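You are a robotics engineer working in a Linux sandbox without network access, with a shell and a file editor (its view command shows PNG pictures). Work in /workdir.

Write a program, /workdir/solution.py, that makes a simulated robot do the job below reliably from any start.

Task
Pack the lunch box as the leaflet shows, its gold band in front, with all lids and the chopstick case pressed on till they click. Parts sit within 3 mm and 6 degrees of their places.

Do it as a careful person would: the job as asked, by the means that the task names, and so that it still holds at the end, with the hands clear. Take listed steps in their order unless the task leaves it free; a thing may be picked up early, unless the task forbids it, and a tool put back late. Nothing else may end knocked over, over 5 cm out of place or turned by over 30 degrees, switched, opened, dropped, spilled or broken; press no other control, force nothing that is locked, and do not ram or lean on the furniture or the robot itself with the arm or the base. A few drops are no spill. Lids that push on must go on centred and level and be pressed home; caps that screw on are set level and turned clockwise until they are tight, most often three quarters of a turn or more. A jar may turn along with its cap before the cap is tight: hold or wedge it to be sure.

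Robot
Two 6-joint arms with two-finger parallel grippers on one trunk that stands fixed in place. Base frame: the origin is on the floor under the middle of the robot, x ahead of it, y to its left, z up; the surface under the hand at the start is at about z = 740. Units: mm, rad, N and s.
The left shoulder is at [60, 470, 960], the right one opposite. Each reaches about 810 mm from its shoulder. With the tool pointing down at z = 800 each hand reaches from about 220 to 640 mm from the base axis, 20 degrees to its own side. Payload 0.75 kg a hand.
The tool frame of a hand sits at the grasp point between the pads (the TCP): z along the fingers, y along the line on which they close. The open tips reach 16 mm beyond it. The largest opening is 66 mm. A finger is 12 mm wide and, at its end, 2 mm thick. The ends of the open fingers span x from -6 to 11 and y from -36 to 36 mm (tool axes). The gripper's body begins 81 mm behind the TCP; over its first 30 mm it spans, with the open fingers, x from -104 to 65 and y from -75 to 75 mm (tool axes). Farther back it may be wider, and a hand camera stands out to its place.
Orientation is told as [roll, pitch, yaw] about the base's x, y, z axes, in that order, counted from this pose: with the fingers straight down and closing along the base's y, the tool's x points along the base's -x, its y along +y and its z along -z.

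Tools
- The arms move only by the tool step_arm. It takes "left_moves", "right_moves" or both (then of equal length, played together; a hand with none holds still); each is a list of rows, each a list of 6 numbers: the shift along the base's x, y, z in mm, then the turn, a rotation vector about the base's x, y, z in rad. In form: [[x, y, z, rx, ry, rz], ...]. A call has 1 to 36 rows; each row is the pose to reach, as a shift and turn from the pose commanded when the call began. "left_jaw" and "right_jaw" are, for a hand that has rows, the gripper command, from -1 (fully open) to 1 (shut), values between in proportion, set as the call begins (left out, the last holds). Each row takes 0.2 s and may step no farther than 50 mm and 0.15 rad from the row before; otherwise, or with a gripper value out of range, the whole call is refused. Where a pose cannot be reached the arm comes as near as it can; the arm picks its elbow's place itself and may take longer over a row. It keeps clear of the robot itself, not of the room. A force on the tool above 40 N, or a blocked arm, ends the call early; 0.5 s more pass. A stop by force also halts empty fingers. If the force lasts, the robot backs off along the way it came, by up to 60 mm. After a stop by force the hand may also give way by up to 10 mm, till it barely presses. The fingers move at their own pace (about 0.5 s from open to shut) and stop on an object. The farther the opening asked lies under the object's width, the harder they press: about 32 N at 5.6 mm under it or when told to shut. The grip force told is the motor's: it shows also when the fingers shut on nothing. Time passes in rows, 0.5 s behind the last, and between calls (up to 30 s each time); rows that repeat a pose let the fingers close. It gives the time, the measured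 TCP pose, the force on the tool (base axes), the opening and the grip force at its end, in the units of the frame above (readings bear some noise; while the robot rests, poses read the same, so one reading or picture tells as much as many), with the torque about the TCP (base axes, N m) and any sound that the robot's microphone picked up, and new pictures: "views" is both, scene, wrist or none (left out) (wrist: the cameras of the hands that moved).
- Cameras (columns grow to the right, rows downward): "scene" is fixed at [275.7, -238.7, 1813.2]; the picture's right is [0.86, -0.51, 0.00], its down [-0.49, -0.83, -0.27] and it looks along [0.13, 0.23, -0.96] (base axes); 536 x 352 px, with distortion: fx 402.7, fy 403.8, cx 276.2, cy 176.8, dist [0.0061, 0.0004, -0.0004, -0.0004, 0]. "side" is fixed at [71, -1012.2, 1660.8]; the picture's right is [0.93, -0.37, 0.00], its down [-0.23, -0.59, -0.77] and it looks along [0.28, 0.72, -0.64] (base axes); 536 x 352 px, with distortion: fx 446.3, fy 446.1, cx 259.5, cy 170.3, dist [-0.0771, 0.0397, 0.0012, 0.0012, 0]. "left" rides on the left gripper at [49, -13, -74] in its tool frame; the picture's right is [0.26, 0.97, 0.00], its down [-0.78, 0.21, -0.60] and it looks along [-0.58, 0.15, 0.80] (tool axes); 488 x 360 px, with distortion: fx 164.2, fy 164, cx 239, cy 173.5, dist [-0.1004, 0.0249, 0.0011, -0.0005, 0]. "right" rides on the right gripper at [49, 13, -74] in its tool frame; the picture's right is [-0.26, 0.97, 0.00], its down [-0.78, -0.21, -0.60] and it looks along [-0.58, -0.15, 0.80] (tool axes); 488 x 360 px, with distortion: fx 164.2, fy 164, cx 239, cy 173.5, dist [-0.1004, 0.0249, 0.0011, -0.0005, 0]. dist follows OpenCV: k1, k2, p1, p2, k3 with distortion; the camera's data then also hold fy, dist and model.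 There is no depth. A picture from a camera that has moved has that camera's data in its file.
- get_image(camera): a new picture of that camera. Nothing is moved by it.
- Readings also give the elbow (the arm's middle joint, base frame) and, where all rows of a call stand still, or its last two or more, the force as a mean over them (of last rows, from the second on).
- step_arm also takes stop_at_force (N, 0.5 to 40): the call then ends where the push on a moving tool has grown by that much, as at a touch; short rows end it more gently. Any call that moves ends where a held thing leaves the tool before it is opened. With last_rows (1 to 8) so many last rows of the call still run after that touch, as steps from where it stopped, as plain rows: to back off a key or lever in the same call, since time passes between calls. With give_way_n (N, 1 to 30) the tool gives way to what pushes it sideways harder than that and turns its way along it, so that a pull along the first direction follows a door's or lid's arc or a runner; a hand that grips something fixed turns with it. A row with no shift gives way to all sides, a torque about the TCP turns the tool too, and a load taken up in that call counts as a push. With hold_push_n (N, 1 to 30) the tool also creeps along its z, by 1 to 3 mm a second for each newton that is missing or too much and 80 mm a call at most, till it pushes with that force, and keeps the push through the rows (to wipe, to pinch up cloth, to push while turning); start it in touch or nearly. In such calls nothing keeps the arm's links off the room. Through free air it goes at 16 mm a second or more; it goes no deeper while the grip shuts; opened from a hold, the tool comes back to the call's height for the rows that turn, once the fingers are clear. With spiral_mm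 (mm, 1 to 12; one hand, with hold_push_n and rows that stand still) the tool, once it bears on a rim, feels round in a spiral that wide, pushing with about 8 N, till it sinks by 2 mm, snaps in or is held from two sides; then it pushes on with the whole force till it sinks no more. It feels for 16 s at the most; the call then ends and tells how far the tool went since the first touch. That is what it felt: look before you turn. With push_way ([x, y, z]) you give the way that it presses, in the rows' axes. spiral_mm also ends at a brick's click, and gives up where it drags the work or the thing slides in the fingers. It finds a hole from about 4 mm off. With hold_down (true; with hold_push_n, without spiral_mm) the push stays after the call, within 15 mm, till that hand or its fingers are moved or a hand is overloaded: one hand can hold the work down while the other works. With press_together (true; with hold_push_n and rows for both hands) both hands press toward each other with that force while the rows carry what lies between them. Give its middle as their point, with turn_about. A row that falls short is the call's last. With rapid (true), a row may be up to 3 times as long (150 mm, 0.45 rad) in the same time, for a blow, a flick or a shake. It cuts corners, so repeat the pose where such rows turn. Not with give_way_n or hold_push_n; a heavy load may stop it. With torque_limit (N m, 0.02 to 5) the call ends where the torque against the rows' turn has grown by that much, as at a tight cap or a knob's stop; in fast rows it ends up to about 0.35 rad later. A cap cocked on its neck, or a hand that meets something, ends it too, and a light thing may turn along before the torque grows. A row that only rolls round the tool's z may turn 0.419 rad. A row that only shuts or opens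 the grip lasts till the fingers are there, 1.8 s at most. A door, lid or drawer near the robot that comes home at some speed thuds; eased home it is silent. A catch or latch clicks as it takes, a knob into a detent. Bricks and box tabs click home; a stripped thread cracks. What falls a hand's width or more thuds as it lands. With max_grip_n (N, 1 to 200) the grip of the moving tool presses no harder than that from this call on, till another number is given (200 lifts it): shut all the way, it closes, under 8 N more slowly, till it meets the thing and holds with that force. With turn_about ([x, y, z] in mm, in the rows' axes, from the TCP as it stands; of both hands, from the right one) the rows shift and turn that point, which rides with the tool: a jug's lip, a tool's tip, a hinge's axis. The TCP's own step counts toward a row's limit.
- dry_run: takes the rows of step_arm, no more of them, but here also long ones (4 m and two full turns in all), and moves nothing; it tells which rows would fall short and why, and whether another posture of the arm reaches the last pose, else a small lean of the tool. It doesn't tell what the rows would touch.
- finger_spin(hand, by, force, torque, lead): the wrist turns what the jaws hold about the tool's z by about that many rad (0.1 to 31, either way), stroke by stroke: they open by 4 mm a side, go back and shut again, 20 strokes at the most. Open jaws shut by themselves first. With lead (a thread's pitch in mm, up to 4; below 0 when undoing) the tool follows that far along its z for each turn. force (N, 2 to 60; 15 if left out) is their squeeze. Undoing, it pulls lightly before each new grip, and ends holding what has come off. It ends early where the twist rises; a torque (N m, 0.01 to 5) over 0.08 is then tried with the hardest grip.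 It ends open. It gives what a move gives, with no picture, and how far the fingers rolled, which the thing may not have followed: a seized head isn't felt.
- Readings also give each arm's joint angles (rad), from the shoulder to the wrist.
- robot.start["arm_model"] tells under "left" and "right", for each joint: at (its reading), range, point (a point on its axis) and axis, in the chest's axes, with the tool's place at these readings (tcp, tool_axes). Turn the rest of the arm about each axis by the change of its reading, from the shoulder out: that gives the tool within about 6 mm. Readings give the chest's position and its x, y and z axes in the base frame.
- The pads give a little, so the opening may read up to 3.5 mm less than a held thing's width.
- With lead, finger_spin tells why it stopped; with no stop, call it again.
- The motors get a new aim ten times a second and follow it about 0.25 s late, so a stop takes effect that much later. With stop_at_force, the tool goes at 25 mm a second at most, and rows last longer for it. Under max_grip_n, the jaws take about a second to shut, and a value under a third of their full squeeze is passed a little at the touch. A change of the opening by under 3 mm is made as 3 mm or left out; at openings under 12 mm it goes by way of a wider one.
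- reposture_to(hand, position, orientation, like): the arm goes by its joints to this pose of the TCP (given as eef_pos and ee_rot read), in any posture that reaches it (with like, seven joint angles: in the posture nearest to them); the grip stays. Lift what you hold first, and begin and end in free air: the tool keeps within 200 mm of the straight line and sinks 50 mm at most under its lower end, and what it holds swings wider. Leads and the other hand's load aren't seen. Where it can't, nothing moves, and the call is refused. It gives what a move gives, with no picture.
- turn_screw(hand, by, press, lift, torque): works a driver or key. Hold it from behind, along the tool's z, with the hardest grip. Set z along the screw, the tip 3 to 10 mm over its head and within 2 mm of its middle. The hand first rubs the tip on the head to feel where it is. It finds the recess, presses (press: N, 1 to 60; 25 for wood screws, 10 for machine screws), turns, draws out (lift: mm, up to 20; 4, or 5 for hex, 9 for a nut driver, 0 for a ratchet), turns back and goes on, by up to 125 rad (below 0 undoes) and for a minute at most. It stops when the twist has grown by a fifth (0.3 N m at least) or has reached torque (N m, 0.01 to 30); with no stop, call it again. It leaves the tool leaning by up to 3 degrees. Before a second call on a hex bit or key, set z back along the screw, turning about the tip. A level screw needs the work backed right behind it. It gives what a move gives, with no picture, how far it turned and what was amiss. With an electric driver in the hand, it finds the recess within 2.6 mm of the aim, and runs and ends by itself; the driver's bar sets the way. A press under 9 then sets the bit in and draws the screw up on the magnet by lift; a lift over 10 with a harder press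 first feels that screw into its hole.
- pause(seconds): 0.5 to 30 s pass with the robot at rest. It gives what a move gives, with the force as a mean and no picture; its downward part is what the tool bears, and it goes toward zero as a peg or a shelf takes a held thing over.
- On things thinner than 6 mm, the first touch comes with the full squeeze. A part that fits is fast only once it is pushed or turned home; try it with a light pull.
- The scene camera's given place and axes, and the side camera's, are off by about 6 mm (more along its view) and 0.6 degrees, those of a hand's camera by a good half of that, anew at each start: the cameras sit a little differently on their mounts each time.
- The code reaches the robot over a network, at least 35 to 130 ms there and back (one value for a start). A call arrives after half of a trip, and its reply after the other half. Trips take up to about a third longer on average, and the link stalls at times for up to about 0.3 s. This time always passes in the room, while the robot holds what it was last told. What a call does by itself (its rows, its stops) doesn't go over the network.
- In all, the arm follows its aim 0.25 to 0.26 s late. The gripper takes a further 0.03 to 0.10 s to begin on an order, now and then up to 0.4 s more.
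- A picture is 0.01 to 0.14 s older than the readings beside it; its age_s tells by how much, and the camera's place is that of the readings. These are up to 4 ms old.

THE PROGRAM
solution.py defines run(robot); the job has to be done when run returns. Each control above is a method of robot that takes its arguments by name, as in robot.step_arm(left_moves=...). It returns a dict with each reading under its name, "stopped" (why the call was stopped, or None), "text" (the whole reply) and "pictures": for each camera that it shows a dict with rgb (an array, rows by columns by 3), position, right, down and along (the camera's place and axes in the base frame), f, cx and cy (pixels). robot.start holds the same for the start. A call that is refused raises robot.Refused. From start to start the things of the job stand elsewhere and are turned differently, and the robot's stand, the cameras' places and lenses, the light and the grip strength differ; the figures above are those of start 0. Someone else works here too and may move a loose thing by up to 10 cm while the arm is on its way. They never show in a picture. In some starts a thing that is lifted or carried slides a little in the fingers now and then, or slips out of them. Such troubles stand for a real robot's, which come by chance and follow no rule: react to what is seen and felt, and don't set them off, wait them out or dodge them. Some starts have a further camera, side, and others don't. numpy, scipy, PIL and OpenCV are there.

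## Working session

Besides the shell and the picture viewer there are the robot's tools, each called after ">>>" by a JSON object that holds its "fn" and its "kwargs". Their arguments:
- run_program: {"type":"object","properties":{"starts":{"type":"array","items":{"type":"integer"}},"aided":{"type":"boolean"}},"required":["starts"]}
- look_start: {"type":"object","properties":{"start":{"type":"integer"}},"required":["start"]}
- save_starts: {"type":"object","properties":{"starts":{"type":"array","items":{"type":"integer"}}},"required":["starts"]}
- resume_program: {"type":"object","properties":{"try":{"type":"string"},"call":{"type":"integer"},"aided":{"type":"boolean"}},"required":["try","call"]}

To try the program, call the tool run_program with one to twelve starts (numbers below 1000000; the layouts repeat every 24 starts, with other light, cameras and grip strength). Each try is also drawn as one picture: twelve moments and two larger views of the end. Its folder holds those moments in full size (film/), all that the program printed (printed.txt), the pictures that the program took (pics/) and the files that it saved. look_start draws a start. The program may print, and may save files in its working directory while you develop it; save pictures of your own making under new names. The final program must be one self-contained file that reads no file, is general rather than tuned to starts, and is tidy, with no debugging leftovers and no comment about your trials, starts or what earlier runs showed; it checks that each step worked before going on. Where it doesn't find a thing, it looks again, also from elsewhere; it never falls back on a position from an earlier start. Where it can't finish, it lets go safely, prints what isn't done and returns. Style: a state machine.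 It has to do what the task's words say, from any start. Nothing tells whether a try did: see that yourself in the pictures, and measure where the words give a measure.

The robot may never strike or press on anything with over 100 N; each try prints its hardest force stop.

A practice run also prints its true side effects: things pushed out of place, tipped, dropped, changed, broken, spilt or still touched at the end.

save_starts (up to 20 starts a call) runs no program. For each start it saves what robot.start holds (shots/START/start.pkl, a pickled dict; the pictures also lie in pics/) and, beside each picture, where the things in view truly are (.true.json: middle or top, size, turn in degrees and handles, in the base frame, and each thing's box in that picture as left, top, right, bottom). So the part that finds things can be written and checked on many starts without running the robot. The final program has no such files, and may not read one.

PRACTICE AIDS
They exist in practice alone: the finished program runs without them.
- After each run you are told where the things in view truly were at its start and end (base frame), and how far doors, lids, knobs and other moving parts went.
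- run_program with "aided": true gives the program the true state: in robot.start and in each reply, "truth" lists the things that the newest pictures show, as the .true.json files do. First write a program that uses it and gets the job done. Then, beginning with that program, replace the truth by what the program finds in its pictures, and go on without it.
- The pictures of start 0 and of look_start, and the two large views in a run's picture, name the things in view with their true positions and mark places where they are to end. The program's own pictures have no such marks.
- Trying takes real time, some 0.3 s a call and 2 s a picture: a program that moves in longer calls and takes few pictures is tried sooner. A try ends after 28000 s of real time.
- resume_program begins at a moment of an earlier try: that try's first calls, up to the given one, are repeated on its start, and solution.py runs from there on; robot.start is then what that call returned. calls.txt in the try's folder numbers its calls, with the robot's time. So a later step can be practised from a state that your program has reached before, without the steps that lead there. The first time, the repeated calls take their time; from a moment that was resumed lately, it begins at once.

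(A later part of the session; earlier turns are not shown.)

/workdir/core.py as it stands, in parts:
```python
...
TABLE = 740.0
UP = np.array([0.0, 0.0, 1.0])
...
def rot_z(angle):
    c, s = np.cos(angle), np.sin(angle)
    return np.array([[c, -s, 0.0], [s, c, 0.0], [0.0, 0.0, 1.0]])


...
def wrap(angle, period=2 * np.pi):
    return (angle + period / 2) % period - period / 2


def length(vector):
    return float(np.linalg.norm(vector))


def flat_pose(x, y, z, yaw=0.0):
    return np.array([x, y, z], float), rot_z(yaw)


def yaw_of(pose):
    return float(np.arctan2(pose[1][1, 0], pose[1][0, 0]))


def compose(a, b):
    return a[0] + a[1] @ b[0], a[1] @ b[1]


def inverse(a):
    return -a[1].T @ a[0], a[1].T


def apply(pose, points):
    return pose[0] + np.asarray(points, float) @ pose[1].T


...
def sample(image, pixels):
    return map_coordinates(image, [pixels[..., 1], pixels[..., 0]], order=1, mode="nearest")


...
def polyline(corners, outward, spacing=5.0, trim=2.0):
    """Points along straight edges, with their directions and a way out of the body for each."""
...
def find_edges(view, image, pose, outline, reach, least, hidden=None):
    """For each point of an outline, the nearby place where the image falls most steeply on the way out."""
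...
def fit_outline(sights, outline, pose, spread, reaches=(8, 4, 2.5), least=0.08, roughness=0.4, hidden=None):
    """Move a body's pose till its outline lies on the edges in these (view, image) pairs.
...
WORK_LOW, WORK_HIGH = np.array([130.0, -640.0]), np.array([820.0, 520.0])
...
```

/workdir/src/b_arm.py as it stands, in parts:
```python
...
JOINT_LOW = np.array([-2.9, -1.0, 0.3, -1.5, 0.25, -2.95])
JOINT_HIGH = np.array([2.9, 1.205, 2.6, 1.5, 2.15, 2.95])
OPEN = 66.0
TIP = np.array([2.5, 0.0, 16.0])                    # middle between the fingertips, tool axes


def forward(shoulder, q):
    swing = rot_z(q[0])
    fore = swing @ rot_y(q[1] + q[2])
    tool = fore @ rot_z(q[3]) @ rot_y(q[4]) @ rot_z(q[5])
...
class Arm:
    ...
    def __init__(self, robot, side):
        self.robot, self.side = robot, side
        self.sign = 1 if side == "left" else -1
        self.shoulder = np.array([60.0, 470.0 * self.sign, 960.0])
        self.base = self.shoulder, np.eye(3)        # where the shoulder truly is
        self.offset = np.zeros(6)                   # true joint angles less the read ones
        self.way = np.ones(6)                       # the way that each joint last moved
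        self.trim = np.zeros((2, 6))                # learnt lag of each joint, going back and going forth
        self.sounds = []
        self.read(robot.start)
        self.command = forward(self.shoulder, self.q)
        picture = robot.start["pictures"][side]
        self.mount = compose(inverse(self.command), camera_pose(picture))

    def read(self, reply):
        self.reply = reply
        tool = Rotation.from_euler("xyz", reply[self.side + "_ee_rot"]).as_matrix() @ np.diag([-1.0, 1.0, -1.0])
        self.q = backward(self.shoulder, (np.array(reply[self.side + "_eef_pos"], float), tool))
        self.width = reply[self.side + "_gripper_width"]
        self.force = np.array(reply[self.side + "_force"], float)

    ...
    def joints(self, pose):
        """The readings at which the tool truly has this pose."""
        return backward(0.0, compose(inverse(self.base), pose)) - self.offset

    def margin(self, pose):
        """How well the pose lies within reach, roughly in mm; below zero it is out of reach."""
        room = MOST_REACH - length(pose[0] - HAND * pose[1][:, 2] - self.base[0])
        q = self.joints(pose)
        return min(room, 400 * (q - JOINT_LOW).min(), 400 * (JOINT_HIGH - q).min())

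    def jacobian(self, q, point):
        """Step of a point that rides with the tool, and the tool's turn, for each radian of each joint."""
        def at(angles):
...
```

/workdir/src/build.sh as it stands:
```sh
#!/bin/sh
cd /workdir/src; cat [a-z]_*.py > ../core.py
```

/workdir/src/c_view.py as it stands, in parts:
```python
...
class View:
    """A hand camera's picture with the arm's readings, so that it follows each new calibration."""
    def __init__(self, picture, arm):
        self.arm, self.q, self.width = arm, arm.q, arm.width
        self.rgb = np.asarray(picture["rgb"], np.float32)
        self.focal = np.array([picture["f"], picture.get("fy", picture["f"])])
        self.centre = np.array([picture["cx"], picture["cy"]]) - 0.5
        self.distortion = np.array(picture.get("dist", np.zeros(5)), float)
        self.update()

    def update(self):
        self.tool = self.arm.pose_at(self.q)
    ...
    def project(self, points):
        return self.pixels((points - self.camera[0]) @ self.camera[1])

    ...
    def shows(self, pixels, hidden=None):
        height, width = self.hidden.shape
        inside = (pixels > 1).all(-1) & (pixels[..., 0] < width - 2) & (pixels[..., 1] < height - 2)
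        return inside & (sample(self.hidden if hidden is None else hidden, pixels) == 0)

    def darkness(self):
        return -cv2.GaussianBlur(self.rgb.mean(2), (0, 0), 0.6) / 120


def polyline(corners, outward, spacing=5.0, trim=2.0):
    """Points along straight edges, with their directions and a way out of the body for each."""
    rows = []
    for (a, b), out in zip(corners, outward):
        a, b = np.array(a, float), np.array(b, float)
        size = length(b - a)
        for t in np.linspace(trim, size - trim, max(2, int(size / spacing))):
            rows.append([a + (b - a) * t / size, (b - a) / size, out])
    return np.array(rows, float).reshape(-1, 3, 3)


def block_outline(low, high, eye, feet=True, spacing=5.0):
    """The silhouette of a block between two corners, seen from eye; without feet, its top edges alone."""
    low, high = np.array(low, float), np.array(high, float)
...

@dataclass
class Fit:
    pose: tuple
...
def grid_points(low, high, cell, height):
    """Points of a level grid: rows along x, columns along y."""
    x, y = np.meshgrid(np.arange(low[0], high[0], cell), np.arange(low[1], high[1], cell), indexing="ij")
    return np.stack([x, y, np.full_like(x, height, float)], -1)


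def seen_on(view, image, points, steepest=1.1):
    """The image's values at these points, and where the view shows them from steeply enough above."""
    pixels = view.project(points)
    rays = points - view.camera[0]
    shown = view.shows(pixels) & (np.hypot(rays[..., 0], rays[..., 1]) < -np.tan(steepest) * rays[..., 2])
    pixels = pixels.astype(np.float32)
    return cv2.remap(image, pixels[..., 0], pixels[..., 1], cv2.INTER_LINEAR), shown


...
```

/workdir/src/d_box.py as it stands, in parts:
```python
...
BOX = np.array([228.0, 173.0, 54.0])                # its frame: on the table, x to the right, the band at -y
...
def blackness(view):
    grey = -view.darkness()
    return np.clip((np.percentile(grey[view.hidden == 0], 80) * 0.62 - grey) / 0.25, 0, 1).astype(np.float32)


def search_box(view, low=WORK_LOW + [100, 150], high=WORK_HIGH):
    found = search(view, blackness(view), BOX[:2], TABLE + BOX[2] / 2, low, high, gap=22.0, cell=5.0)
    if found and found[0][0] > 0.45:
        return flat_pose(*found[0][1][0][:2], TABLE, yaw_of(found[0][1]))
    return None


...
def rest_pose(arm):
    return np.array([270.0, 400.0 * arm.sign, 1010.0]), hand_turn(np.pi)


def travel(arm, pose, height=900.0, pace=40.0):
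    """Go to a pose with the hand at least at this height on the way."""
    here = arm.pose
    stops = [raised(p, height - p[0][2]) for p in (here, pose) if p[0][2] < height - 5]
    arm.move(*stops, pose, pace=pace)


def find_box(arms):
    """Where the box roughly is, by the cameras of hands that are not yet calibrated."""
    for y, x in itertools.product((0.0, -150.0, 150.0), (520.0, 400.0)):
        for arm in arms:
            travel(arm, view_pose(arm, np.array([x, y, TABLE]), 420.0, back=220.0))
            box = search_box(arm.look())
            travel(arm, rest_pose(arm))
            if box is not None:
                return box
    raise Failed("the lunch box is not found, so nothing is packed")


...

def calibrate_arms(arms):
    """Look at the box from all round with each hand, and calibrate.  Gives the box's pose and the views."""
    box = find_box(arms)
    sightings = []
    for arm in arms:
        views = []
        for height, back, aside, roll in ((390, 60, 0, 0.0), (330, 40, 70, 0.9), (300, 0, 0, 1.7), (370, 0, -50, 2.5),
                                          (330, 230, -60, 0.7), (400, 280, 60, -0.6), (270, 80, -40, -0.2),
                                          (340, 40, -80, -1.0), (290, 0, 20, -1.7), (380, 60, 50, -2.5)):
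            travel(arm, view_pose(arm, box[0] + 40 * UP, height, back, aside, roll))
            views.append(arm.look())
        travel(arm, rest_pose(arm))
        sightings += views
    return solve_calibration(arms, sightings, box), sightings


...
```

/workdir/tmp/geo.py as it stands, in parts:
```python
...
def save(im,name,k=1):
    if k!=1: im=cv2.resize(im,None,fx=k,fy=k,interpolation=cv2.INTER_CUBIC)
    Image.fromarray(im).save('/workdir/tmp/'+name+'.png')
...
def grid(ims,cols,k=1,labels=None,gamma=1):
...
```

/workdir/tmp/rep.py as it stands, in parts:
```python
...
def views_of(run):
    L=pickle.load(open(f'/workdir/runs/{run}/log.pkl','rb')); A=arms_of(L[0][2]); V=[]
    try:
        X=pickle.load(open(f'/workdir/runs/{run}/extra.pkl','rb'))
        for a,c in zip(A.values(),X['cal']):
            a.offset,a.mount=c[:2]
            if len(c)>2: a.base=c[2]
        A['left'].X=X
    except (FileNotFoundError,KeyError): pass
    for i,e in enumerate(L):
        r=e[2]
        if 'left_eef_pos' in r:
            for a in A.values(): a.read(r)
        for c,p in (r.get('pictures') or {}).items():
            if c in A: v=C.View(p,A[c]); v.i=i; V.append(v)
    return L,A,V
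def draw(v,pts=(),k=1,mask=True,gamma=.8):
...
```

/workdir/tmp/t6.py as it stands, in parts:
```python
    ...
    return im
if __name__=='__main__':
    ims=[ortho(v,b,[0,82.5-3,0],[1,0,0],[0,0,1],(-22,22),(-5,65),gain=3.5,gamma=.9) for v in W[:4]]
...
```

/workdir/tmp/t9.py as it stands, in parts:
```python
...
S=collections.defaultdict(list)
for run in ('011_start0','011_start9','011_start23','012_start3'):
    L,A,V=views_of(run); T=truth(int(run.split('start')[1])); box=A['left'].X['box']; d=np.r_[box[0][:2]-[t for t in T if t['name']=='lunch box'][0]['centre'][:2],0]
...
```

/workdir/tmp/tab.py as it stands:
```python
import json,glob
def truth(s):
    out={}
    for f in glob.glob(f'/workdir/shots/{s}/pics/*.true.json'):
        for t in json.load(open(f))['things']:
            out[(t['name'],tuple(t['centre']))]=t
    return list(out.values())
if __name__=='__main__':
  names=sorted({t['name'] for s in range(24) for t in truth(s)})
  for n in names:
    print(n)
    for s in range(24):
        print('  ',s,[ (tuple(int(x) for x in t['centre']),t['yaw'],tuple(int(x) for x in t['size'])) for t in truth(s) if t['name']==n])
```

```bash
cd /workdir
python3 - <<'E'
import re
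p='src/c_view.py'; s=open(p).read()
a=s.index('def seen_on(')
s=s[:a]+'''def mosaic(views, feature, points, steepest=0.95):
    """A feature's mean at these points over the views that show them from steeply enough above, and where any does."""
    total, weights = np.zeros(points.shape[:2], np.float32), np.zeros(points.shape[:2], np.float32)
    for view in views:
        pixels = view.project(points).astype(np.float32)
        rays = points - view.camera[0]
        distance = np.linalg.norm(rays, axis=-1)
        weight = (view.shows(pixels) & (-rays[..., 2] > np.cos(steepest) * distance)) * (-rays[..., 2] / distance) ** 4
        total += weight * cv2.remap(feature(view), pixels[..., 0], pixels[..., 1], cv2.INTER_LINEAR)
        weights += weight
    return total / (weights + 1e-9), weights > 0


def search(views, feature, size, height, low, high, round_shape=False, gap=5.0, cell=3.0, steepest=0.95):
    """Level places where a rectangle or disc of this size is high in a feature and its surround low.

    Gives (contrast, pose) pairs, the best first.
    """
    points = grid_points(low, high, cell, height)
    values, shown = mosaic(views, feature, points, steepest)
    shown = shown.astype(np.float32)
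    border = 8.0 + 0.06 * min(size)
    half = int((np.hypot(*size) / 2 + gap + border) / cell) + 1
    offsets = np.stack(np.meshgrid(*[np.arange(-half, half + 1) * cell] * 2, indexing="ij"), -1)
    turns = [0.0] if round_shape else np.arange(0, np.pi, np.pi / (18 if size[0] < 3 * size[1] else 45))
    scores = []
    for yaw in turns:
        local = abs(offsets @ rot_z(yaw)[:2, :2])
        beyond = np.linalg.norm(local, axis=-1) - size[0] / 2 if round_shape else (local - np.array(size) / 2).max(-1)
        means, enough = [], True
        for zone, least in ((beyond <= -min(gap, min(size) / 8), 0.55), ((beyond > gap) & (beyond < gap + border), 0.45)):
            kernel = (zone / zone.sum()).astype(np.float32)
            share = cv2.filter2D(shown, -1, kernel, borderType=cv2.BORDER_CONSTANT)
            means.append(cv2.filter2D(values, -1, kernel, borderType=cv2.BORDER_CONSTANT) / (share + 0.05))
            enough = enough & (share > least)
        scores.append(np.where(enough, means[0] - means[1], -1.0))
    best, which = np.max(scores, 0), np.argmax(scores, 0)
    found = []
    while best.max() > 0.1 and len(found) < 8:
        spot = np.unravel_index(best.argmax(), best.shape)
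        pose = points[spot], rot_z(turns[which[spot]])
        found.append((float(best[spot]), pose))
        best[(abs((points - pose[0]) @ pose[1])[..., :2] < np.array(size) / 2 + 22).all(-1)] = -1
    return found
'''
s=s.replace('''        self.update()

    def update''','''        self.features = {}
        self.update()

    def update''')
s=s.replace('''    def darkness(self):
        return -cv2.GaussianBlur(self.rgb.mean(2), (0, 0), 0.6) / 120
''','''    def darkness(self):
        return -cv2.GaussianBlur(self.rgb.mean(2), (0, 0), 0.6) / 120

    def colours(self):
        """Red, green and blue, with the table at about one in each."""
        if "colours" not in self.features:
            rgb = cv2.GaussianBlur(self.rgb, (0, 0), 0.6) / self.arm.tint
            pale = (np.ptp(rgb, axis=2) < 0.15 * rgb.mean(2)) & (self.hidden == 0)
            level = np.clip(np.percentile(np.r_[rgb[pale].mean(1), 150.0], 80), 130.0, 220.0)
            self.features["colours"] = np.moveaxis(rgb / level, 2, 0).astype(np.float32)
        return self.features["colours"]

    def hues(self):
        """Logarithms of red over green and of blue over green."""
        red, green, blue = self.colours() + 0.025
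        return np.log(red / green), np.log(blue / green)
''')
s=s.replace('''@dataclass
class Fit:''','''def hull_outline(corners, eye, spacing=2.5):
    """The silhouette of a convex body with these corners, seen from eye."""
    middle = corners.mean(0)
    along = (middle - eye) / length(middle - eye)
    right = np.cross(along, np.eye(3)[abs(along).argmin()])
    rays = corners - eye
    flat = rays @ np.array([right, np.cross(along, right)]).T / (rays @ along)[:, None]
    starts = corners[cv2.convexHull(flat.astype(np.float32), returnPoints=False)[:, 0]]
    edges = np.roll(starts, -1, 0) - starts
    sizes = np.linalg.norm(np.cross(edges, along), axis=1)
    ends = np.cumsum(sizes)
    ticks = np.arange(spacing / 2, ends[-1], spacing)
    which = np.searchsorted(ends, ticks)
    points = starts[which] + edges[which] * (1 - (ends[which] - ticks) / sizes[which])[:, None]
    return np.stack([points, edges[which] / sizes[which, None], (points - middle) / 10], 1)


def lathe(*profile):
    """Corners of a body of revolution, from (radius, height) pairs."""
    angles = np.linspace(0, 2 * np.pi, 60, endpoint=False)
    return np.array([[radius * np.cos(a), radius * np.sin(a), height] for radius, height in profile for a in angles])


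def block(size, foot=0.0):
    """Corners of a block that stands on its frame's origin, or on a foot of this height."""
    return np.array(list(itertools.product((-size[0] / 2, size[0] / 2), (-size[1] / 2, size[1] / 2), (foot, size[2]))))


@dataclass
class Fit:''')
open(p,'w').write(s)
p='src/d_box.py'; s=open(p).read()
s=s.replace("found = search(view, blackness(view), BOX[:2], TABLE + BOX[2] / 2, low, high, gap=22.0, cell=5.0)","found = search([view], blackness, BOX[:2], TABLE + BOX[2] / 2, low, high, gap=22.0, cell=5.0, steepest=1.1)")
s=s.replace('''        travel(arm, rest_pose(arm))
        sightings += views
''','''        travel(arm, rest_pose(arm))
        arm.tint = tint_of(views)
        sightings += views
''')
s=s.replace('''def calibrate_arms(arms):''','''def tint_of(views):
    """The camera's colour cast, from the bright and pale things that it shows."""
    rgb = np.concatenate([view.rgb[view.hidden == 0][::7] for view in views])
    grey = rgb.mean(1)
    chosen = (grey > 110) & (rgb.max(1) < 245) & (np.ptp(rgb, axis=1) < 0.3 * grey) & (rgb[:, 1] < rgb[:, ::2].mean(1) * 1.07)
    return np.median(rgb[chosen] / grey[chosen, None], 0)


def calibrate_arms(arms):''')
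open(p,'w').write(s)
p='src/b_arm.py'; s=open(p).read()
s=s.replace('''        self.sounds = []
''','''        self.tint = np.ones(3)                      # its camera's colour cast
        self.sounds = []
''')
s=s.replace('''        q = self.joints(pose)
        return min(room, 400 * (q - JOINT_LOW).min(), 400 * (JOINT_HIGH - q).min())
''','''        q = self.joints(pose)
        body = apply(forward(self.shoulder, q), HAND_BODY)
        trunk = np.maximum(body[:, 0] - TRUNK_FRONT, body[:, 2] - TRUNK_TOP).min()
        return min(room, trunk, 400 * (q - JOINT_LOW).min(), 400 * (JOINT_HIGH - q).min())
''')
s=s.replace('''tool axes


def forward''','''tool axes
HAND_BODY = np.array(list(itertools.product((-104.0, 65.0), (-96.0, 96.0), (-81.0, -150.0))))
TRUNK_FRONT, TRUNK_TOP = 145.0, 980.0


def forward''')
open(p,'w').write(s)
E
cat > src/e_parts.py <<'E'
# ---------------------------------------------------------------- the parts, and how they look

def ramp(values, start, end):
    return np.clip((values - start) / (end - start), 0, 1).astype(np.float32)


def is_red(view):
    return ramp(view.hues()[0], 0.45, 0.7)


def is_green(view):
    warm, cool = view.hues()
    return ramp(warm, -0.2, -0.4) * ramp(cool, -0.3, -0.5)


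def is_yellow(view):
    warm, cool = view.hues()
    return ramp(cool, -0.45, -0.65) * ramp(warm, 0.55, 0.4) * ramp(warm, -0.2, -0.05)


def is_brown(view):
    return ramp(view.hues()[0], 0.35, 0.55) * ramp(view.colours()[0], 1.0, 0.75)


def is_kimchi(view):
    return ramp(view.hues()[0], 0.22, 0.42) * ramp(view.colours()[0], 0.55, 0.85)


def is_rice(view):
    """Bright and pale, or bright and of any colour but that of the fried foods."""
    red, green, blue = view.colours()
    return ramp(np.maximum(red, green), 0.75, 1.15)


def is_black(view):
    return ramp(view.colours().max(0), 0.62, 0.42)


def redness(view):
    red, green, _ = view.colours()
    return red - 1.2 * green


def greenness(view):
    red, green, blue = view.colours()
    return 2 * green - red - blue


def yellowness(view):
    red, green, blue = view.colours()
    return (red + green) / 2 - blue


def brownness(view):
    red, _, blue = view.colours()
    return red - 1.3 * blue


def whiteness(view):
    return view.colours().min(0)


def rim_light(view):
    grey = whiteness(view)
    return 3 * (grey - cv2.GaussianBlur(grey, (0, 0), 2.0))


@dataclass(eq=False)
class Kind:
    """A sort of part.  Its frame lies in the middle of its underside, x along its length."""
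    name: str
    size: tuple
    colour: callable            # view -> 1 where the picture has its colour, else 0
    patch: tuple                # length, width and height of the level patch that has this colour
    edges: callable             # view -> image that falls across its outline
    corners: np.ndarray         # of the convex body whose silhouette is that outline
    roughness: float = 0.4      # pixels by which its true outline strays

    @property
    def round(self):
        return self.size[0] == self.size[1]


LONG_DIVIDER = Kind("long divider", (218, 4, 46), is_red, (218, 14, 32), redness, block((218, 4, 46), 10))
SHORT_DIVIDER = Kind("short divider", (163, 4, 46), is_red, (163, 14, 32), redness, block((163, 4, 46), 10))
CROQUETTE = Kind("croquette", (44, 44, 26), is_yellow, (44, 44, 14), yellowness,
                 lathe((16, 1), (20.5, 6), (22, 13), (20.5, 20), (16, 25)), 1.0)
CHICKEN = Kind("chicken bite", (41, 41, 32), is_brown, (41, 41, 16), brownness,
               lathe((11, 1), (17, 7), (20, 16), (17, 25), (11, 31)), 1.5)
RICE = Kind("rice roll", (44, 44, 23), is_rice, (42, 42, 23), whiteness, lathe((21, 23)))
CUP = Kind("kimchi cup", (41, 41, 28), is_kimchi, (31, 31, 22), rim_light, lathe((20.5, 28)))
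CUP_LID = Kind("cup lid", (47, 47, 10), is_green, (47, 47, 7), greenness, lathe((23.5, 0), (23.5, 10)))
BOX_LID = Kind("box lid", (236, 181, 35), is_black, (70, 28, 24), View.darkness, block((70, 28, 35), 12))
CASE = Kind("chopstick case", (190, 18, 18), is_yellow, (190, 18, 12), yellowness, block((190, 18, 18)))
E
sh src/build.sh; cd tmp; sed -i 's/^    return L,A,V/    for a in A.values():\n        W=[v for v in V if v.arm is a]\n        a.tint=C.tint_of(W[:12])\n    return L,A,V/' rep.py
cat > t10.py <<'E'
from rep import *
from tab import truth
import time
ims=[]
K={'long divider':C.LONG_DIVIDER,'short divider':C.SHORT_DIVIDER,'small croquette':C.CROQUETTE,'chicken bite':C.CHICKEN,'rice roll slice':C.RICE,'kimchi cup':C.CUP,'cup lid':C.CUP_LID,'lunch box lid':C.BOX_LID,'chopstick case':C.CASE}
for run in ('011_start0','011_start9','011_start23'):
    L,A,V=views_of(run); T=truth(int(run.split('start')[1])); box=A['left'].X['box']; d=np.r_[box[0][:2]-[t for t in T if t['name']=='lunch box'][0]['centre'][:2],0]
    W=V[3:29]; print(run,[a.tint for a in A.values()])
    g=C.grid_points(C.WORK_LOW,C.WORK_HIGH,2,752)
    im=np.stack([C.mosaic(W,lambda v:v.colours()[i],g)[0] for i in range(3)],-1); ims.append((im*170).clip(0,255).astype(np.uint8)[::-1,::-1])
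    for n,k in K.items():
        t0=time.time(); F=C.search(W,k.colour,k.patch[:2],742+k.patch[2],C.WORK_LOW,C.WORK_HIGH,k.round)
        def lab(p):
            t=min(T,key=lambda t:np.linalg.norm((t['centre']+d-p[0])[:2])); e=np.linalg.norm((t['centre']+d-p[0])[:2]); return ('OK' if t['name']==n else t['name'][:7])+f'({e:.0f})' if e<30 else str(p[0][:2].astype(int))
        print(f'  {n:16s}{time.time()-t0:4.1f}s',' '.join(f'{s:.2f}:{lab(p)}' for s,p in F[:6]))
save(grid(ims,3),'a')
E
python3 t10.py
```

```text
011_start0 [array([1.04, 0.99, 0.97], dtype=float32), array([1.03, 0.98, 0.99], dtype=float32)]
  long divider     1.0s 0.82:OK(3) 0.60:short d(3) 0.30:[610 116] 0.29:[649 380] 0.19:chicken(18) 0.18:rice ro(26)
  short divider    1.2s 0.79:long di(21) 0.78:OK(3) 0.52:[643 329] 0.27:[613 119] 0.26:steel f(20) 0.24:[568 149]
  small croquette  0.4s 0.94:OK(2) 0.94:OK(4) 0.49:[ 436 -397] 0.46:[ 451 -256] 0.40:chopsti(14)
  chicken bite     0.4s 0.93:OK(4) 0.92:OK(3) 0.52:[649 341] 0.50:[628 161] 0.46:long di(27) 0.45:long di(28)
  rice roll slice  0.4s 0.84:small c(2) 0.79:OK(3) 0.77:OK(2) 0.68:small c(5) 0.57:[736 143] 0.44:[754 -73]
  kimchi cup       0.3s 0.92:OK(1) 0.90:OK(2) 0.41:[649 347] 0.34:[628 158] 0.33:[598 332] 0.30:[580 206]
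  cup lid          0.3s 0.95:OK(1) 0.95:OK(1)
  lunch box lid    0.9s 0.86:OK(3) 0.55:[ 181 -586] 0.50:[505 -88] 0.47:[532  83] 0.47:[292 362] 0.45:[ 181 -526]
  chopstick case   1.3s 0.92:OK(3) 0.33:[ 430 -442] 0.31:[ 457 -208] 0.26:small c(23) 0.17:chicken(23) 0.16:chicken(16)
011_start9 [array([1.06, 0.97, 0.96], dtype=float32), array([1.04, 0.98, 0.98], dtype=float32)]
  long divider     1.0s 0.75:OK(4) 0.57:short d(9) 0.28:[523 158] 0.27:[496 422] 0.20:[478 158] 0.18:[553 161]
  short divider    1.2s 0.73:long di(22) 0.73:OK(4) 0.47:[499 371] 0.27:[523 161] 0.25:[481 182] 0.24:chicken(26)
  small croquette  0.3s 0.93:OK(2) 0.93:OK(4) 0.42:[ 304 -196] 0.33:[ 337 -343] 0.30:chopsti(28) 0.27:chopsti(19)
  chicken bite     0.3s 0.92:OK(5) 0.90:OK(4) 0.48:[532 206] 0.43:[526 251] 0.41:[514 320] 0.38:[478 224]
  rice roll slice  0.4s 0.80:small c(5) 0.70:OK(2) 0.69:small c(3) 0.67:OK(6) 0.66:[ 652 -544] 0.53:[640 221]
  kimchi cup       0.4s 0.83:OK(2) 0.81:OK(3) 0.48:[532 200] 0.48:[502 392] 0.43:[478 221] 0.40:[457 356]
  cup lid          0.4s 0.95:OK(1) 0.95:OK(1)
  lunch box lid    0.9s 0.90:OK(4) 0.64:[184 431] 0.54:[535 -58] 0.52:[ 184 -259] 0.52:[394 -82] 0.49:[532  -1]
  chopstick case   1.4s 0.63:OK(3) 0.26:[313 347] 0.23:[ 292 -154] 0.21:[ 346 -382] 0.17:chicken(24) 0.17:chicken(22)
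011_start23 [array([1.07, 0.98, 0.94], dtype=float32), array([1.1 , 0.97, 0.94], dtype=float32)]
  long divider     1.0s 0.77:OK(3) 0.62:short d(8) 0.27:[613 359] 0.26:[667 101] 0.20:[619  95] 0.18:rice ro(24)
  short divider    1.2s 0.80:OK(1) 0.72:long di(28) 0.48:[658 152] 0.27:[574 317] 0.25:steel f(14) 0.25:[613 356]
  small croquette  0.4s 0.94:OK(2) 0.94:OK(2) 0.54:[ 415 -436] 0.50:[ 412 -292] 0.44:chopsti(2) 0.14:[ 784 -154]
  chicken bite     0.4s 0.92:OK(1) 0.92:OK(2) 0.63:[670 146] 0.57:[628 320] 0.54:[613 161] 0.52:[583 281]
  rice roll slice  0.3s 0.81:OK(4) 0.81:small c(2) 0.79:OK(3) 0.76:[ 748 -616] 0.73:small c(2) 0.58:[775 194]
  kimchi cup       0.4s 0.89:OK(2) 0.87:OK(1) 0.39:[628 329] 0.37:[673 140] 0.34:[616 158] 0.31:[583 293]
  cup lid          0.3s 0.95:OK(0) 0.95:OK(1)
  lunch box lid    0.9s 0.81:OK(1) 0.49:[484 -88] 0.46:[496  32] 0.43:[ 709 -103] 0.42:[718   8] 0.41:[382 122]
  chopstick case   1.3s 0.92:OK(2) 0.32:[ 415 -481] 0.31:[ 409 -247] 0.26:[430 296] 0.17:chicken(20) 0.16:chicken(25)
```

View /workdir/tmp/a.png

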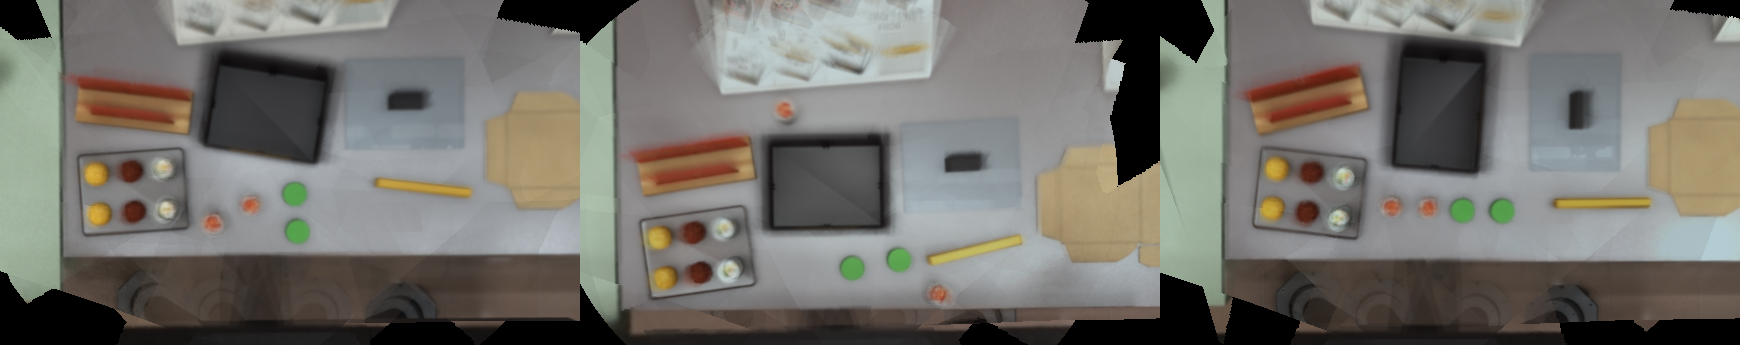

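```bash
cd /workdir; python3 - <<'E'
p='src/e_parts.py'; s=open(p).read()
a=s.index('def is_rice'); b=s.index('def is_black')
s=s[:a]+'''def is_white(view):
    return ramp(view.colours().min(0), 0.7, 1.05)


'''+s[b:]
a=s.index('@dataclass(eq=False)\nclass Kind')
s=s[:a]+'''@dataclass(eq=False)
class Kind:
    """A sort of part.  Its frame lies in the middle of its underside, x along its length."""
    name: str
    size: tuple
    colour: callable            # view -> 1 where the picture has its colour, else 0
    patch: tuple                # length, width and height of the level patch that has this colour
    edges: callable             # view -> image that falls across its outline
    corners: np.ndarray         # of the convex body whose silhouette is that outline
    roughness: float            # pixels by which its true outline strays
    pinch: tuple                # width and height at which the pads hold it
    squeeze: float              # N

    @property
    def round(self):
        return self.size[0] == self.size[1]

    def outline(self, eye):
        return hull_outline(self.corners, eye)


LONG_DIVIDER = Kind("long divider", (218, 4, 46), is_red, (218, 14, 32),
                    redness, block((218, 4, 46), 10), 0.4, (4, 35), 200)
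SHORT_DIVIDER = Kind("short divider", (163, 4, 46), is_red, (163, 14, 32),
                     redness, block((163, 4, 46), 10), 0.4, (4, 35), 200)
CROQUETTE = Kind("croquette", (44, 44, 26), is_yellow, (44, 44, 14),
                 yellowness, lathe((16, 1), (20.5, 6), (22, 13), (20.5, 20), (16, 25)), 1.0, (43, 17), 4)
CHICKEN = Kind("chicken bite", (41, 41, 32), is_brown, (41, 41, 16),
               brownness, lathe((11, 1), (17, 7), (20, 16), (17, 25), (11, 31)), 1.5, (41, 17), 4)
RICE = Kind("rice roll", (44, 44, 23), is_white, (42, 42, 23),
            whiteness, lathe((21, 23)), 0.4, (44, 18), 4)
CUP = Kind("kimchi cup", (41, 41, 28), is_kimchi, (31, 31, 22),
           rim_light, lathe((20.5, 28)), 0.5, (40, 21), 6)
CUP_LID = Kind("cup lid", (47, 47, 10), is_green, (47, 47, 7),
               greenness, lathe((23.5, 0), (23.5, 10)), 0.4, (47, 7), 8)
BOX_LID = Kind("box lid", (236, 181, 35), is_black, (70, 28, 24),
               View.darkness, block((70, 28, 35), 12), 0.4, (28, 22), 200)
CASE = Kind("chopstick case", (190, 18, 18), is_yellow, (190, 18, 12),
            yellowness, block((190, 18, 18)), 0.4, (18, 14), 200)


@dataclass(eq=False)
class Part:
    kind: Kind
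    place: tuple                # where the leaflet has it, in the box's frame
    pose: tuple = None          # where it was last seen
    packed: bool = False
    tries: int = 0


def leaflet():
    """The parts in the order of the leaflet's steps."""
    floor, back, front, inner, outer = 4.0, 42.25, -42.25, 30.5, 81.5
    places = [(LONG_DIVIDER, 0, 0, floor, 0), (SHORT_DIVIDER, 0, 0, floor, np.pi / 2),
              (CROQUETTE, -inner, back, floor, 0), (CROQUETTE, -outer, back, floor, 0),
              (CHICKEN, outer, back, floor, 0), (CHICKEN, inner, back, floor, 0),
              (RICE, -inner, front, floor, 0), (RICE, -outer, front, floor, 0),
              (CUP, inner, front, floor, 0), (CUP, outer, front, floor, 0),
              (CUP_LID, inner, front, 24.0, 0), (CUP_LID, outer, front, 24.0, 0),
              (BOX_LID, 0, 0, 45.0, 0), (CASE, 0, 0, 73.0, 0)]
    return [Part(kind, flat_pose(*place)) for kind, *place in places]


def fit_part(kind, views, pose, spread, reaches=(8, 4, 2.5)):
    """Fit a part's outline; spread is how far the pose may be off across, in height, in tilt and in yaw."""
    across, height, tilt, yaw = spread
    return fit_outline([(view, kind.edges(view)) for view in views], kind.outline, pose,
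                       [across, across, height, tilt, tilt, 1e-4 if kind.round else yaw],
                       [max(reach, 3 * kind.roughness) for reach in reaches], 0.06, kind.roughness)
'''
open(p,'w').write(s)
E
cat > src/f_scene.py <<'E'
# ---------------------------------------------------------------- what stands where

TRAY, HOLDER = (215.0, 165.0, 11.0), (226.0, 85.0, 14.0)
WALL = 4.0
LID_TOP = 12.0


def beyond(points, pose, size, is_round=False):
    """How far points lie outside the footprint of a block or cylinder."""
    local = abs((points - pose[0]) @ pose[1])[..., :2]
    return np.linalg.norm(local, axis=-1) - size[0] / 2 if is_round else (local - np.array(size[:2]) / 2).max(-1)


def footprint(pose, size):
    return apply(pose, polyline(*rectangle(size), spacing=8.0, trim=0.0)[:, 0])


def rectangle(size, height=0.0):
    """The edges of a level rectangle, and their ways out."""
    corners = np.array([[1, 1, 0], [-1, 1, 0], [-1, -1, 0], [1, -1, 0]]) * [size[0] / 2, size[1] / 2, 0] + height * UP
    return list(zip(corners, np.roll(corners, -1, 0))), [[0, 1, 0], [-1, 0, 0], [0, -1, 0], [1, 0, 0]]


def banded(box, views):
    """The box's pose, turned end for end if need be so that the gold band is on its -y wall."""
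    points = np.array([[x, -BOX[1] / 2, z] for x in range(-40, 41, 10) for z in range(14, 45, 5)], float)

    def gold(pose):
        facing = [view for view in views if apply(inverse(pose), view.camera[0])[1] < -BOX[1] / 2 - 60]
        values = [sample(yellowness(view), view.project(apply(pose, points))).mean() for view in facing
                  if view.shows(view.project(apply(pose, points))).mean() > 0.7]
        return np.median(values) if values else 0.03
    return max(box, compose(box, flat_pose(0, 0, 0, np.pi)), key=gold)


def table_edge(views):
    """The x of the table's front edge before the robot."""
    points = grid_points((150.0, -300.0), (420.0, 200.0), 3.0, TABLE)
    values, shown = mosaic(views, lambda view: ramp(view.colours()[2], 0.4, 0.75), points)
    profile = np.array([np.percentile(row[seen], 65) if seen.sum() > 10 else 0.0 for row, seen in zip(values, shown)])
    return points[(profile[4:] - profile[:-4]).argmax() + 2, 0, 0]


class Scene:
    """The box, the parts and the things that they lie on."""

    def __init__(self, box, views):
        self.box = banded(box, views)
        self.edge = table_edge(views)
        self.parts = leaflet()
        self.lid = self.of(BOX_LID)[0]
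        self.tray = self.holder = None

    def of(self, *kinds):
        return [part for part in self.parts if part.kind in kinds]

    def move_box(self, box):
        for part in self.parts:
            if part.pose is not None and beyond(part.pose[0], self.box, BOX) < 0:
                part.pose = compose(box, compose(inverse(self.box), part.pose))
        self.box = box

    def ground(self, kind, point):
        """The height at which a part of this kind rests here."""
        if beyond(point, self.box, BOX) < 0:
            return TABLE + WALL
        if kind is not BOX_LID and self.lid.pose is not None and beyond(point, self.lid.pose, BOX_LID.size) < 0:
            return TABLE + LID_TOP
        if self.tray is None or beyond(point, self.tray, TRAY) < 0 or beyond(point, self.holder, HOLDER) < 0:
            return TABLE + 4.0 * (kind in (LONG_DIVIDER, SHORT_DIVIDER, CROQUETTE, CHICKEN, RICE))
        return TABLE

    def candidates(self, part, views, low=WORK_LOW, high=WORK_HIGH):
        """Where the views show a part of this one's kind that is none of the others, the clearest first."""
        kind = part.kind
        others = [other for other in self.parts if other is not part and other.pose is not None
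                  and (other.kind is not BOX_LID or kind is BOX_LID) and not (kind is CUP_LID and other.kind is CUP)]
        for contrast, pose in search(views, kind.colour, kind.patch[:2], TABLE + 4 + kind.patch[2], low, high, kind.round):
            pose = np.r_[pose[0][:2], self.ground(kind, pose[0])], pose[1]
            if contrast < 0.35 or any(beyond(pose[0], o.pose, o.kind.size, o.kind.round) < 8 for o in others):
                continue
            nearest = sorted((view for view in views if view.shows(view.project(apply(pose, kind.corners))).mean() > 0.4),
                             key=lambda view: length((view.camera[0] - pose[0]) * [1, 1, 0.5]))[:3]
            if nearest:
                fit = fit_part(kind, nearest, pose, (8.0, 0.3, 1e-3, 0.1), (10, 6, 4, 2.5))
                say('cand', kind.name, round(contrast, 2), fit.pose[0], round(fit.support, 2), fit.count) #dbg
                if fit.support > 0.55:
                    yield fit.pose

    def find_all(self, views):
        """Find the parts not yet found; tells whether all now are."""
        for part in self.parts:
            if part.pose is None:
                part.pose = next(self.candidates(part, views), None)
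        if any(part.pose is None for part in self.parts):
            return False
        self.place_supports()
        return True

    def place_supports(self):
        """The tray and the holder, from what stands in them.  The foods lie square to their tray."""
        long, short = (part.pose for part in self.of(LONG_DIVIDER, SHORT_DIVIDER))
        self.holder = flat_pose(*(long[0] + short[0])[:2] / 2, TABLE, yaw_of(long))
        foods = self.of(CROQUETTE, CHICKEN, RICE)
        centres = np.array([part.pose[0] for part in foods])
        along = centres[4:].mean(0) - centres[:2].mean(0)
        self.tray = flat_pose(*centres.mean(0)[:2], TABLE, np.arctan2(along[1], along[0]))
        for part in foods:
            part.pose = part.pose[0], self.tray[1]

    def solids(self, without=None):
        """(pose, size, round) of all that a hand could run into."""
        solids = [(self.tray, TRAY, False), (self.holder, HOLDER, False)]
        for axis, side in itertools.product((0, 1), (1, -1)):
            size, middle = BOX.copy(), np.zeros(3)
            size[axis], middle[axis] = WALL, side * (BOX[axis] - WALL) / 2
            solids.append((compose(self.box, flat_pose(*middle)), size, False))
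            size = np.array([14.0, 14.0, 44.0])
            solids.append((compose(self.box, flat_pose(*middle * (1 - 12 / BOX))), size, False))
        for part in self.parts:
            if part is self.lid and part is not without:
                solids += [(part.pose, BOX_LID.size[:2] + (LID_TOP,), False), (part.pose, (70, 28, 35), False)]
            elif part is not without:
                solids.append((part.pose, part.kind.size, part.kind.round))
        return solids

    def top(self, without=None):
        return max(pose[0][2] + size[2] for pose, size, _ in self.solids(without))


def clearance(points, solids):
    """The least distance from these points to the table and to the solids that stand on it."""
    least = points[:, 2].min() - TABLE
    for pose, size, is_round in solids:
        low = points[points[:, 2] < pose[0][2] + size[2] + least]
        if len(low):
            least = min(least, np.maximum(beyond(low, pose, size, is_round), low[:, 2] - pose[0][2] - size[2]).min())
    return least
E
cat > src/build.sh <<'E'
#!/bin/sh
cd /workdir/src; cat [a-z]_*.py > ../core.py
E
sh src/build.sh; cd tmp
cat > t11.py <<'E'
from rep import *
from tab import truth
import time,builtins,sys
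builtins.say=(lambda *a: print('   ',*a)) if '-v' in sys.argv else (lambda *a:0)
N={'long divider':'long divider','short divider':'short divider','croquette':'small croquette','chicken bite':'chicken bite','rice roll':'rice roll slice','kimchi cup':'kimchi cup','cup lid':'cup lid','box lid':'lunch box lid','chopstick case':'chopstick case'}
for run in [a for a in sys.argv[1:] if a!='-v']:
    L,A,V=views_of(run); T=truth(int(run.split('start')[1])%24); box=A['left'].X['box']; tb=[t for t in T if t['name']=='lunch box'][0]; d=np.r_[box[0][:2]-tb['centre'][:2],0]
    W=V[3:29]; t0=time.time(); S=C.Scene(box,W); ok=S.find_all(W)
    print(run,ok,round(time.time()-t0,1),'edge',S.edge,'yaw',np.degrees(C.yaw_of(S.box)).round(1),tb['yaw'],'tray',S.tray and (S.tray[0],np.degrees(C.yaw_of(S.tray)).round(1)))
    o=[]
    for p in S.parts:
        if p.pose is None: o.append(p.kind.name+' NONE'); continue
        t=min((t for t in T if t['name']==N[p.kind.name]),key=lambda t:np.linalg.norm((t['centre']+d-p.pose[0])[:2]))
        o.append(f"{p.kind.name[:7]} {(p.pose[0]-t['centre']-d)[:2].round(1)}"+('' if p.kind in(C.CUP,C.CUP_LID) else f" {C.wrap(np.degrees(C.yaw_of(p.pose))-t['yaw'],180):.1f}"))
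    print('  ','; '.join(o))
E
python3 t11.py -v 011_start0;  python3 t11.py 011_start9 011_start23
```

```text
    cand long divider 0.81 [630.24 246.69 744.15] 0.98 381
    cand short divider 0.78 [582.   251.98 744.28] 0.96 397
    cand croquette 0.94 [469.76 324.16 744.06] 1.0 163
    cand croquette 0.94 [390.12 318.1  744.09] 0.99 154
    cand chicken bite 0.93 [396.77 249.02 743.98] 0.97 119
    cand chicken bite 0.93 [476.52 253.95 743.99] 0.95 118
    cand rice roll 0.59 [735.87 144.75 743.94] 0.28 39
    cand rice roll 0.54 [400.01 182.54 744.59] 0.99 134
    cand rice roll 0.59 [735.87 144.75 743.94] 0.28 39
    cand rice roll 0.52 [479.74 188.05 744.  ] 0.94 111
    cand kimchi cup 0.92 [374.58  90.62 740.25] 0.81 120
    cand kimchi cup 0.92 [409.63  17.74 740.15] 0.87 132
    cand cup lid 0.95 [429.46 -71.24 740.03] 0.69 93
    cand cup lid 0.95 [354.51 -76.63 740.26] 0.71 110
    cand box lid 0.86 [ 611.68 -291.07  740.08] 0.88 204
    cand chopstick case 0.92 [ 443.52 -327.65  740.02] 0.56 208
011_start0 True 9.4 edge 309.0 yaw -99.1 -100.0 tray (array([435.49, 252.64, 740.  ]), np.float64(-85.8))
   long di [-1.3  1.7] 0.3; short d [-2.5  1. ] 0.4; croquet [-2.7  0.1] 0.2; croquet [-2.4  0.1] 0.2; chicken [-0.7 -1. ] 0.2; chicken [-1.  -1.1] 0.2; rice ro [-2.5 -0.5] 0.2; rice ro [-1.8  0. ] 0.2; kimchi  [-1.9 -0.4]; kimchi  [-1.9 -1.3]; cup lid [-1.  -1.3]; cup lid [-1.  -0.6]; box lid [ 1.2 -0.1] 1.1; chopsti [ 1.  -1.7] 0.7
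011_start9 False 9.3 edge 198.0 yaw -89.3 -90.0 tray None
   long di [-2.5  2.7] 0.8; short d [-3.5  0.1] 1.0; croquet [-4.7  0.6] 83.0; croquet [-3.3 -1.4] 83.0; chicken [-2.5 -2.2] 83.0; chicken [-2.5 -1.9] 83.0; rice ro [-2.6 -0.5] 83.0; rice ro [-2.6 -1.3] 83.0; kimchi  [-0.2  2.6]; kimchi cup NONE; cup lid [ 0.5 -1.3]; cup lid NONE; box lid [ 4.1 -0.4] 1.5; chopsti [ 3.4 -0.3] 0.6
011_start23 False 9.6 edge 297.0 yaw -4.6 -5.0 tray None
   long di [1.8 0.8] -0.4; short d [0.4 0.2] -0.3; croquet [2.5 2. ] -84.0; croquet [3.1 0.9] -84.0; chicken [3.3 1.2] -84.0; chicken [ 2.8 -0.1] -84.0; rice ro [0.1 1.1] -84.0; rice ro [0.7 0.5] -84.0; kimchi  [-0.9  0.2]; kimchi  [-1.2  0.4]; cup lid [-2.  -0.9]; cup lid [-3.5 -0.3]; box lid [-0.1 -0.6] -0.6; chopstick case NONE
```

```bash
cd /workdir/tmp; cat > t12.py <<'E'
from rep import *
L,A,V=views_of('012_start3'); W=V[23:]
def show(kind,v,pose,k=4,r=60,spread=(8,.3,1e-3,.1)):
    f=C.fit_part(kind,[v],pose,spread); o=kind.outline(C.apply(C.inverse(f.pose),v.camera[0])); P=C.apply(f.pose,o[:,0])
    e=kind.edges(v); e=((e-e.min())/(e.max()-e.min())*255).astype(np.uint8); im=cv2.resize(np.dstack([e]*3),None,fx=k,fy=k,interpolation=cv2.INTER_CUBIC)
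    pts,n,t,_=C.find_edges(v,kind.edges(v),f.pose,o,4,.06)
    for u in v.project(P): cv2.circle(im,tuple(int(round((x+.5)*k-.5)) for x in u),1,(0,255,0),-1)
    for u in t: cv2.circle(im,tuple(int(round((x+.5)*k-.5)) for x in u),1,(255,0,0),-1)
    c=v.project(P.mean(0)).astype(int); x0,y0=max(0,c[0]-r)*k,max(0,c[1]-r)*k
    print(kind.name,f.pose[0]-pose[0],round(f.support,2),f.count)
    return im[y0:y0+2*r*k,x0:x0+2*r*k]
if __name__=='__main__':
    ims=[show(C.CUP_LID,W[i],C.flat_pose(312.2,1.2,740),r=45,k=5) for i in (17,18)]+[show(C.CUP,W[i],C.flat_pose(229.2,102.2,740),r=45,k=5) for i in(21,22)]
    ims+=[show(C.CASE,W[i],C.flat_pose(280.2,-206.8,740,np.radians(-105)),k=3,r=75) for i in(23,25)]+[show(C.BOX_LID,W[i],C.flat_pose(507.2,-206.8,740,np.radians(-96)),k=3,r=75) for i in(11,14)]
    save(grid(ims,4),'a')
E
python3 t12.py
```

```text
cup lid [0.9  0.41 0.32] 0.91 53
cup lid [-0.22 -0.83  0.32] 1.0 60
kimchi cup [ 0.61 -0.7   0.09] 0.44 20
kimchi cup [ 0.45 -3.65  0.07] 0.51 26
chopstick case [ 2.55 -3.05  0.03] 0.49 84
chopstick case [ 0.19 -3.6  -0.27] 0.7 94
box lid [ 3.78 -0.29  0.5 ] 0.37 31
box lid [1.85 0.52 0.3 ] 0.86 70
```

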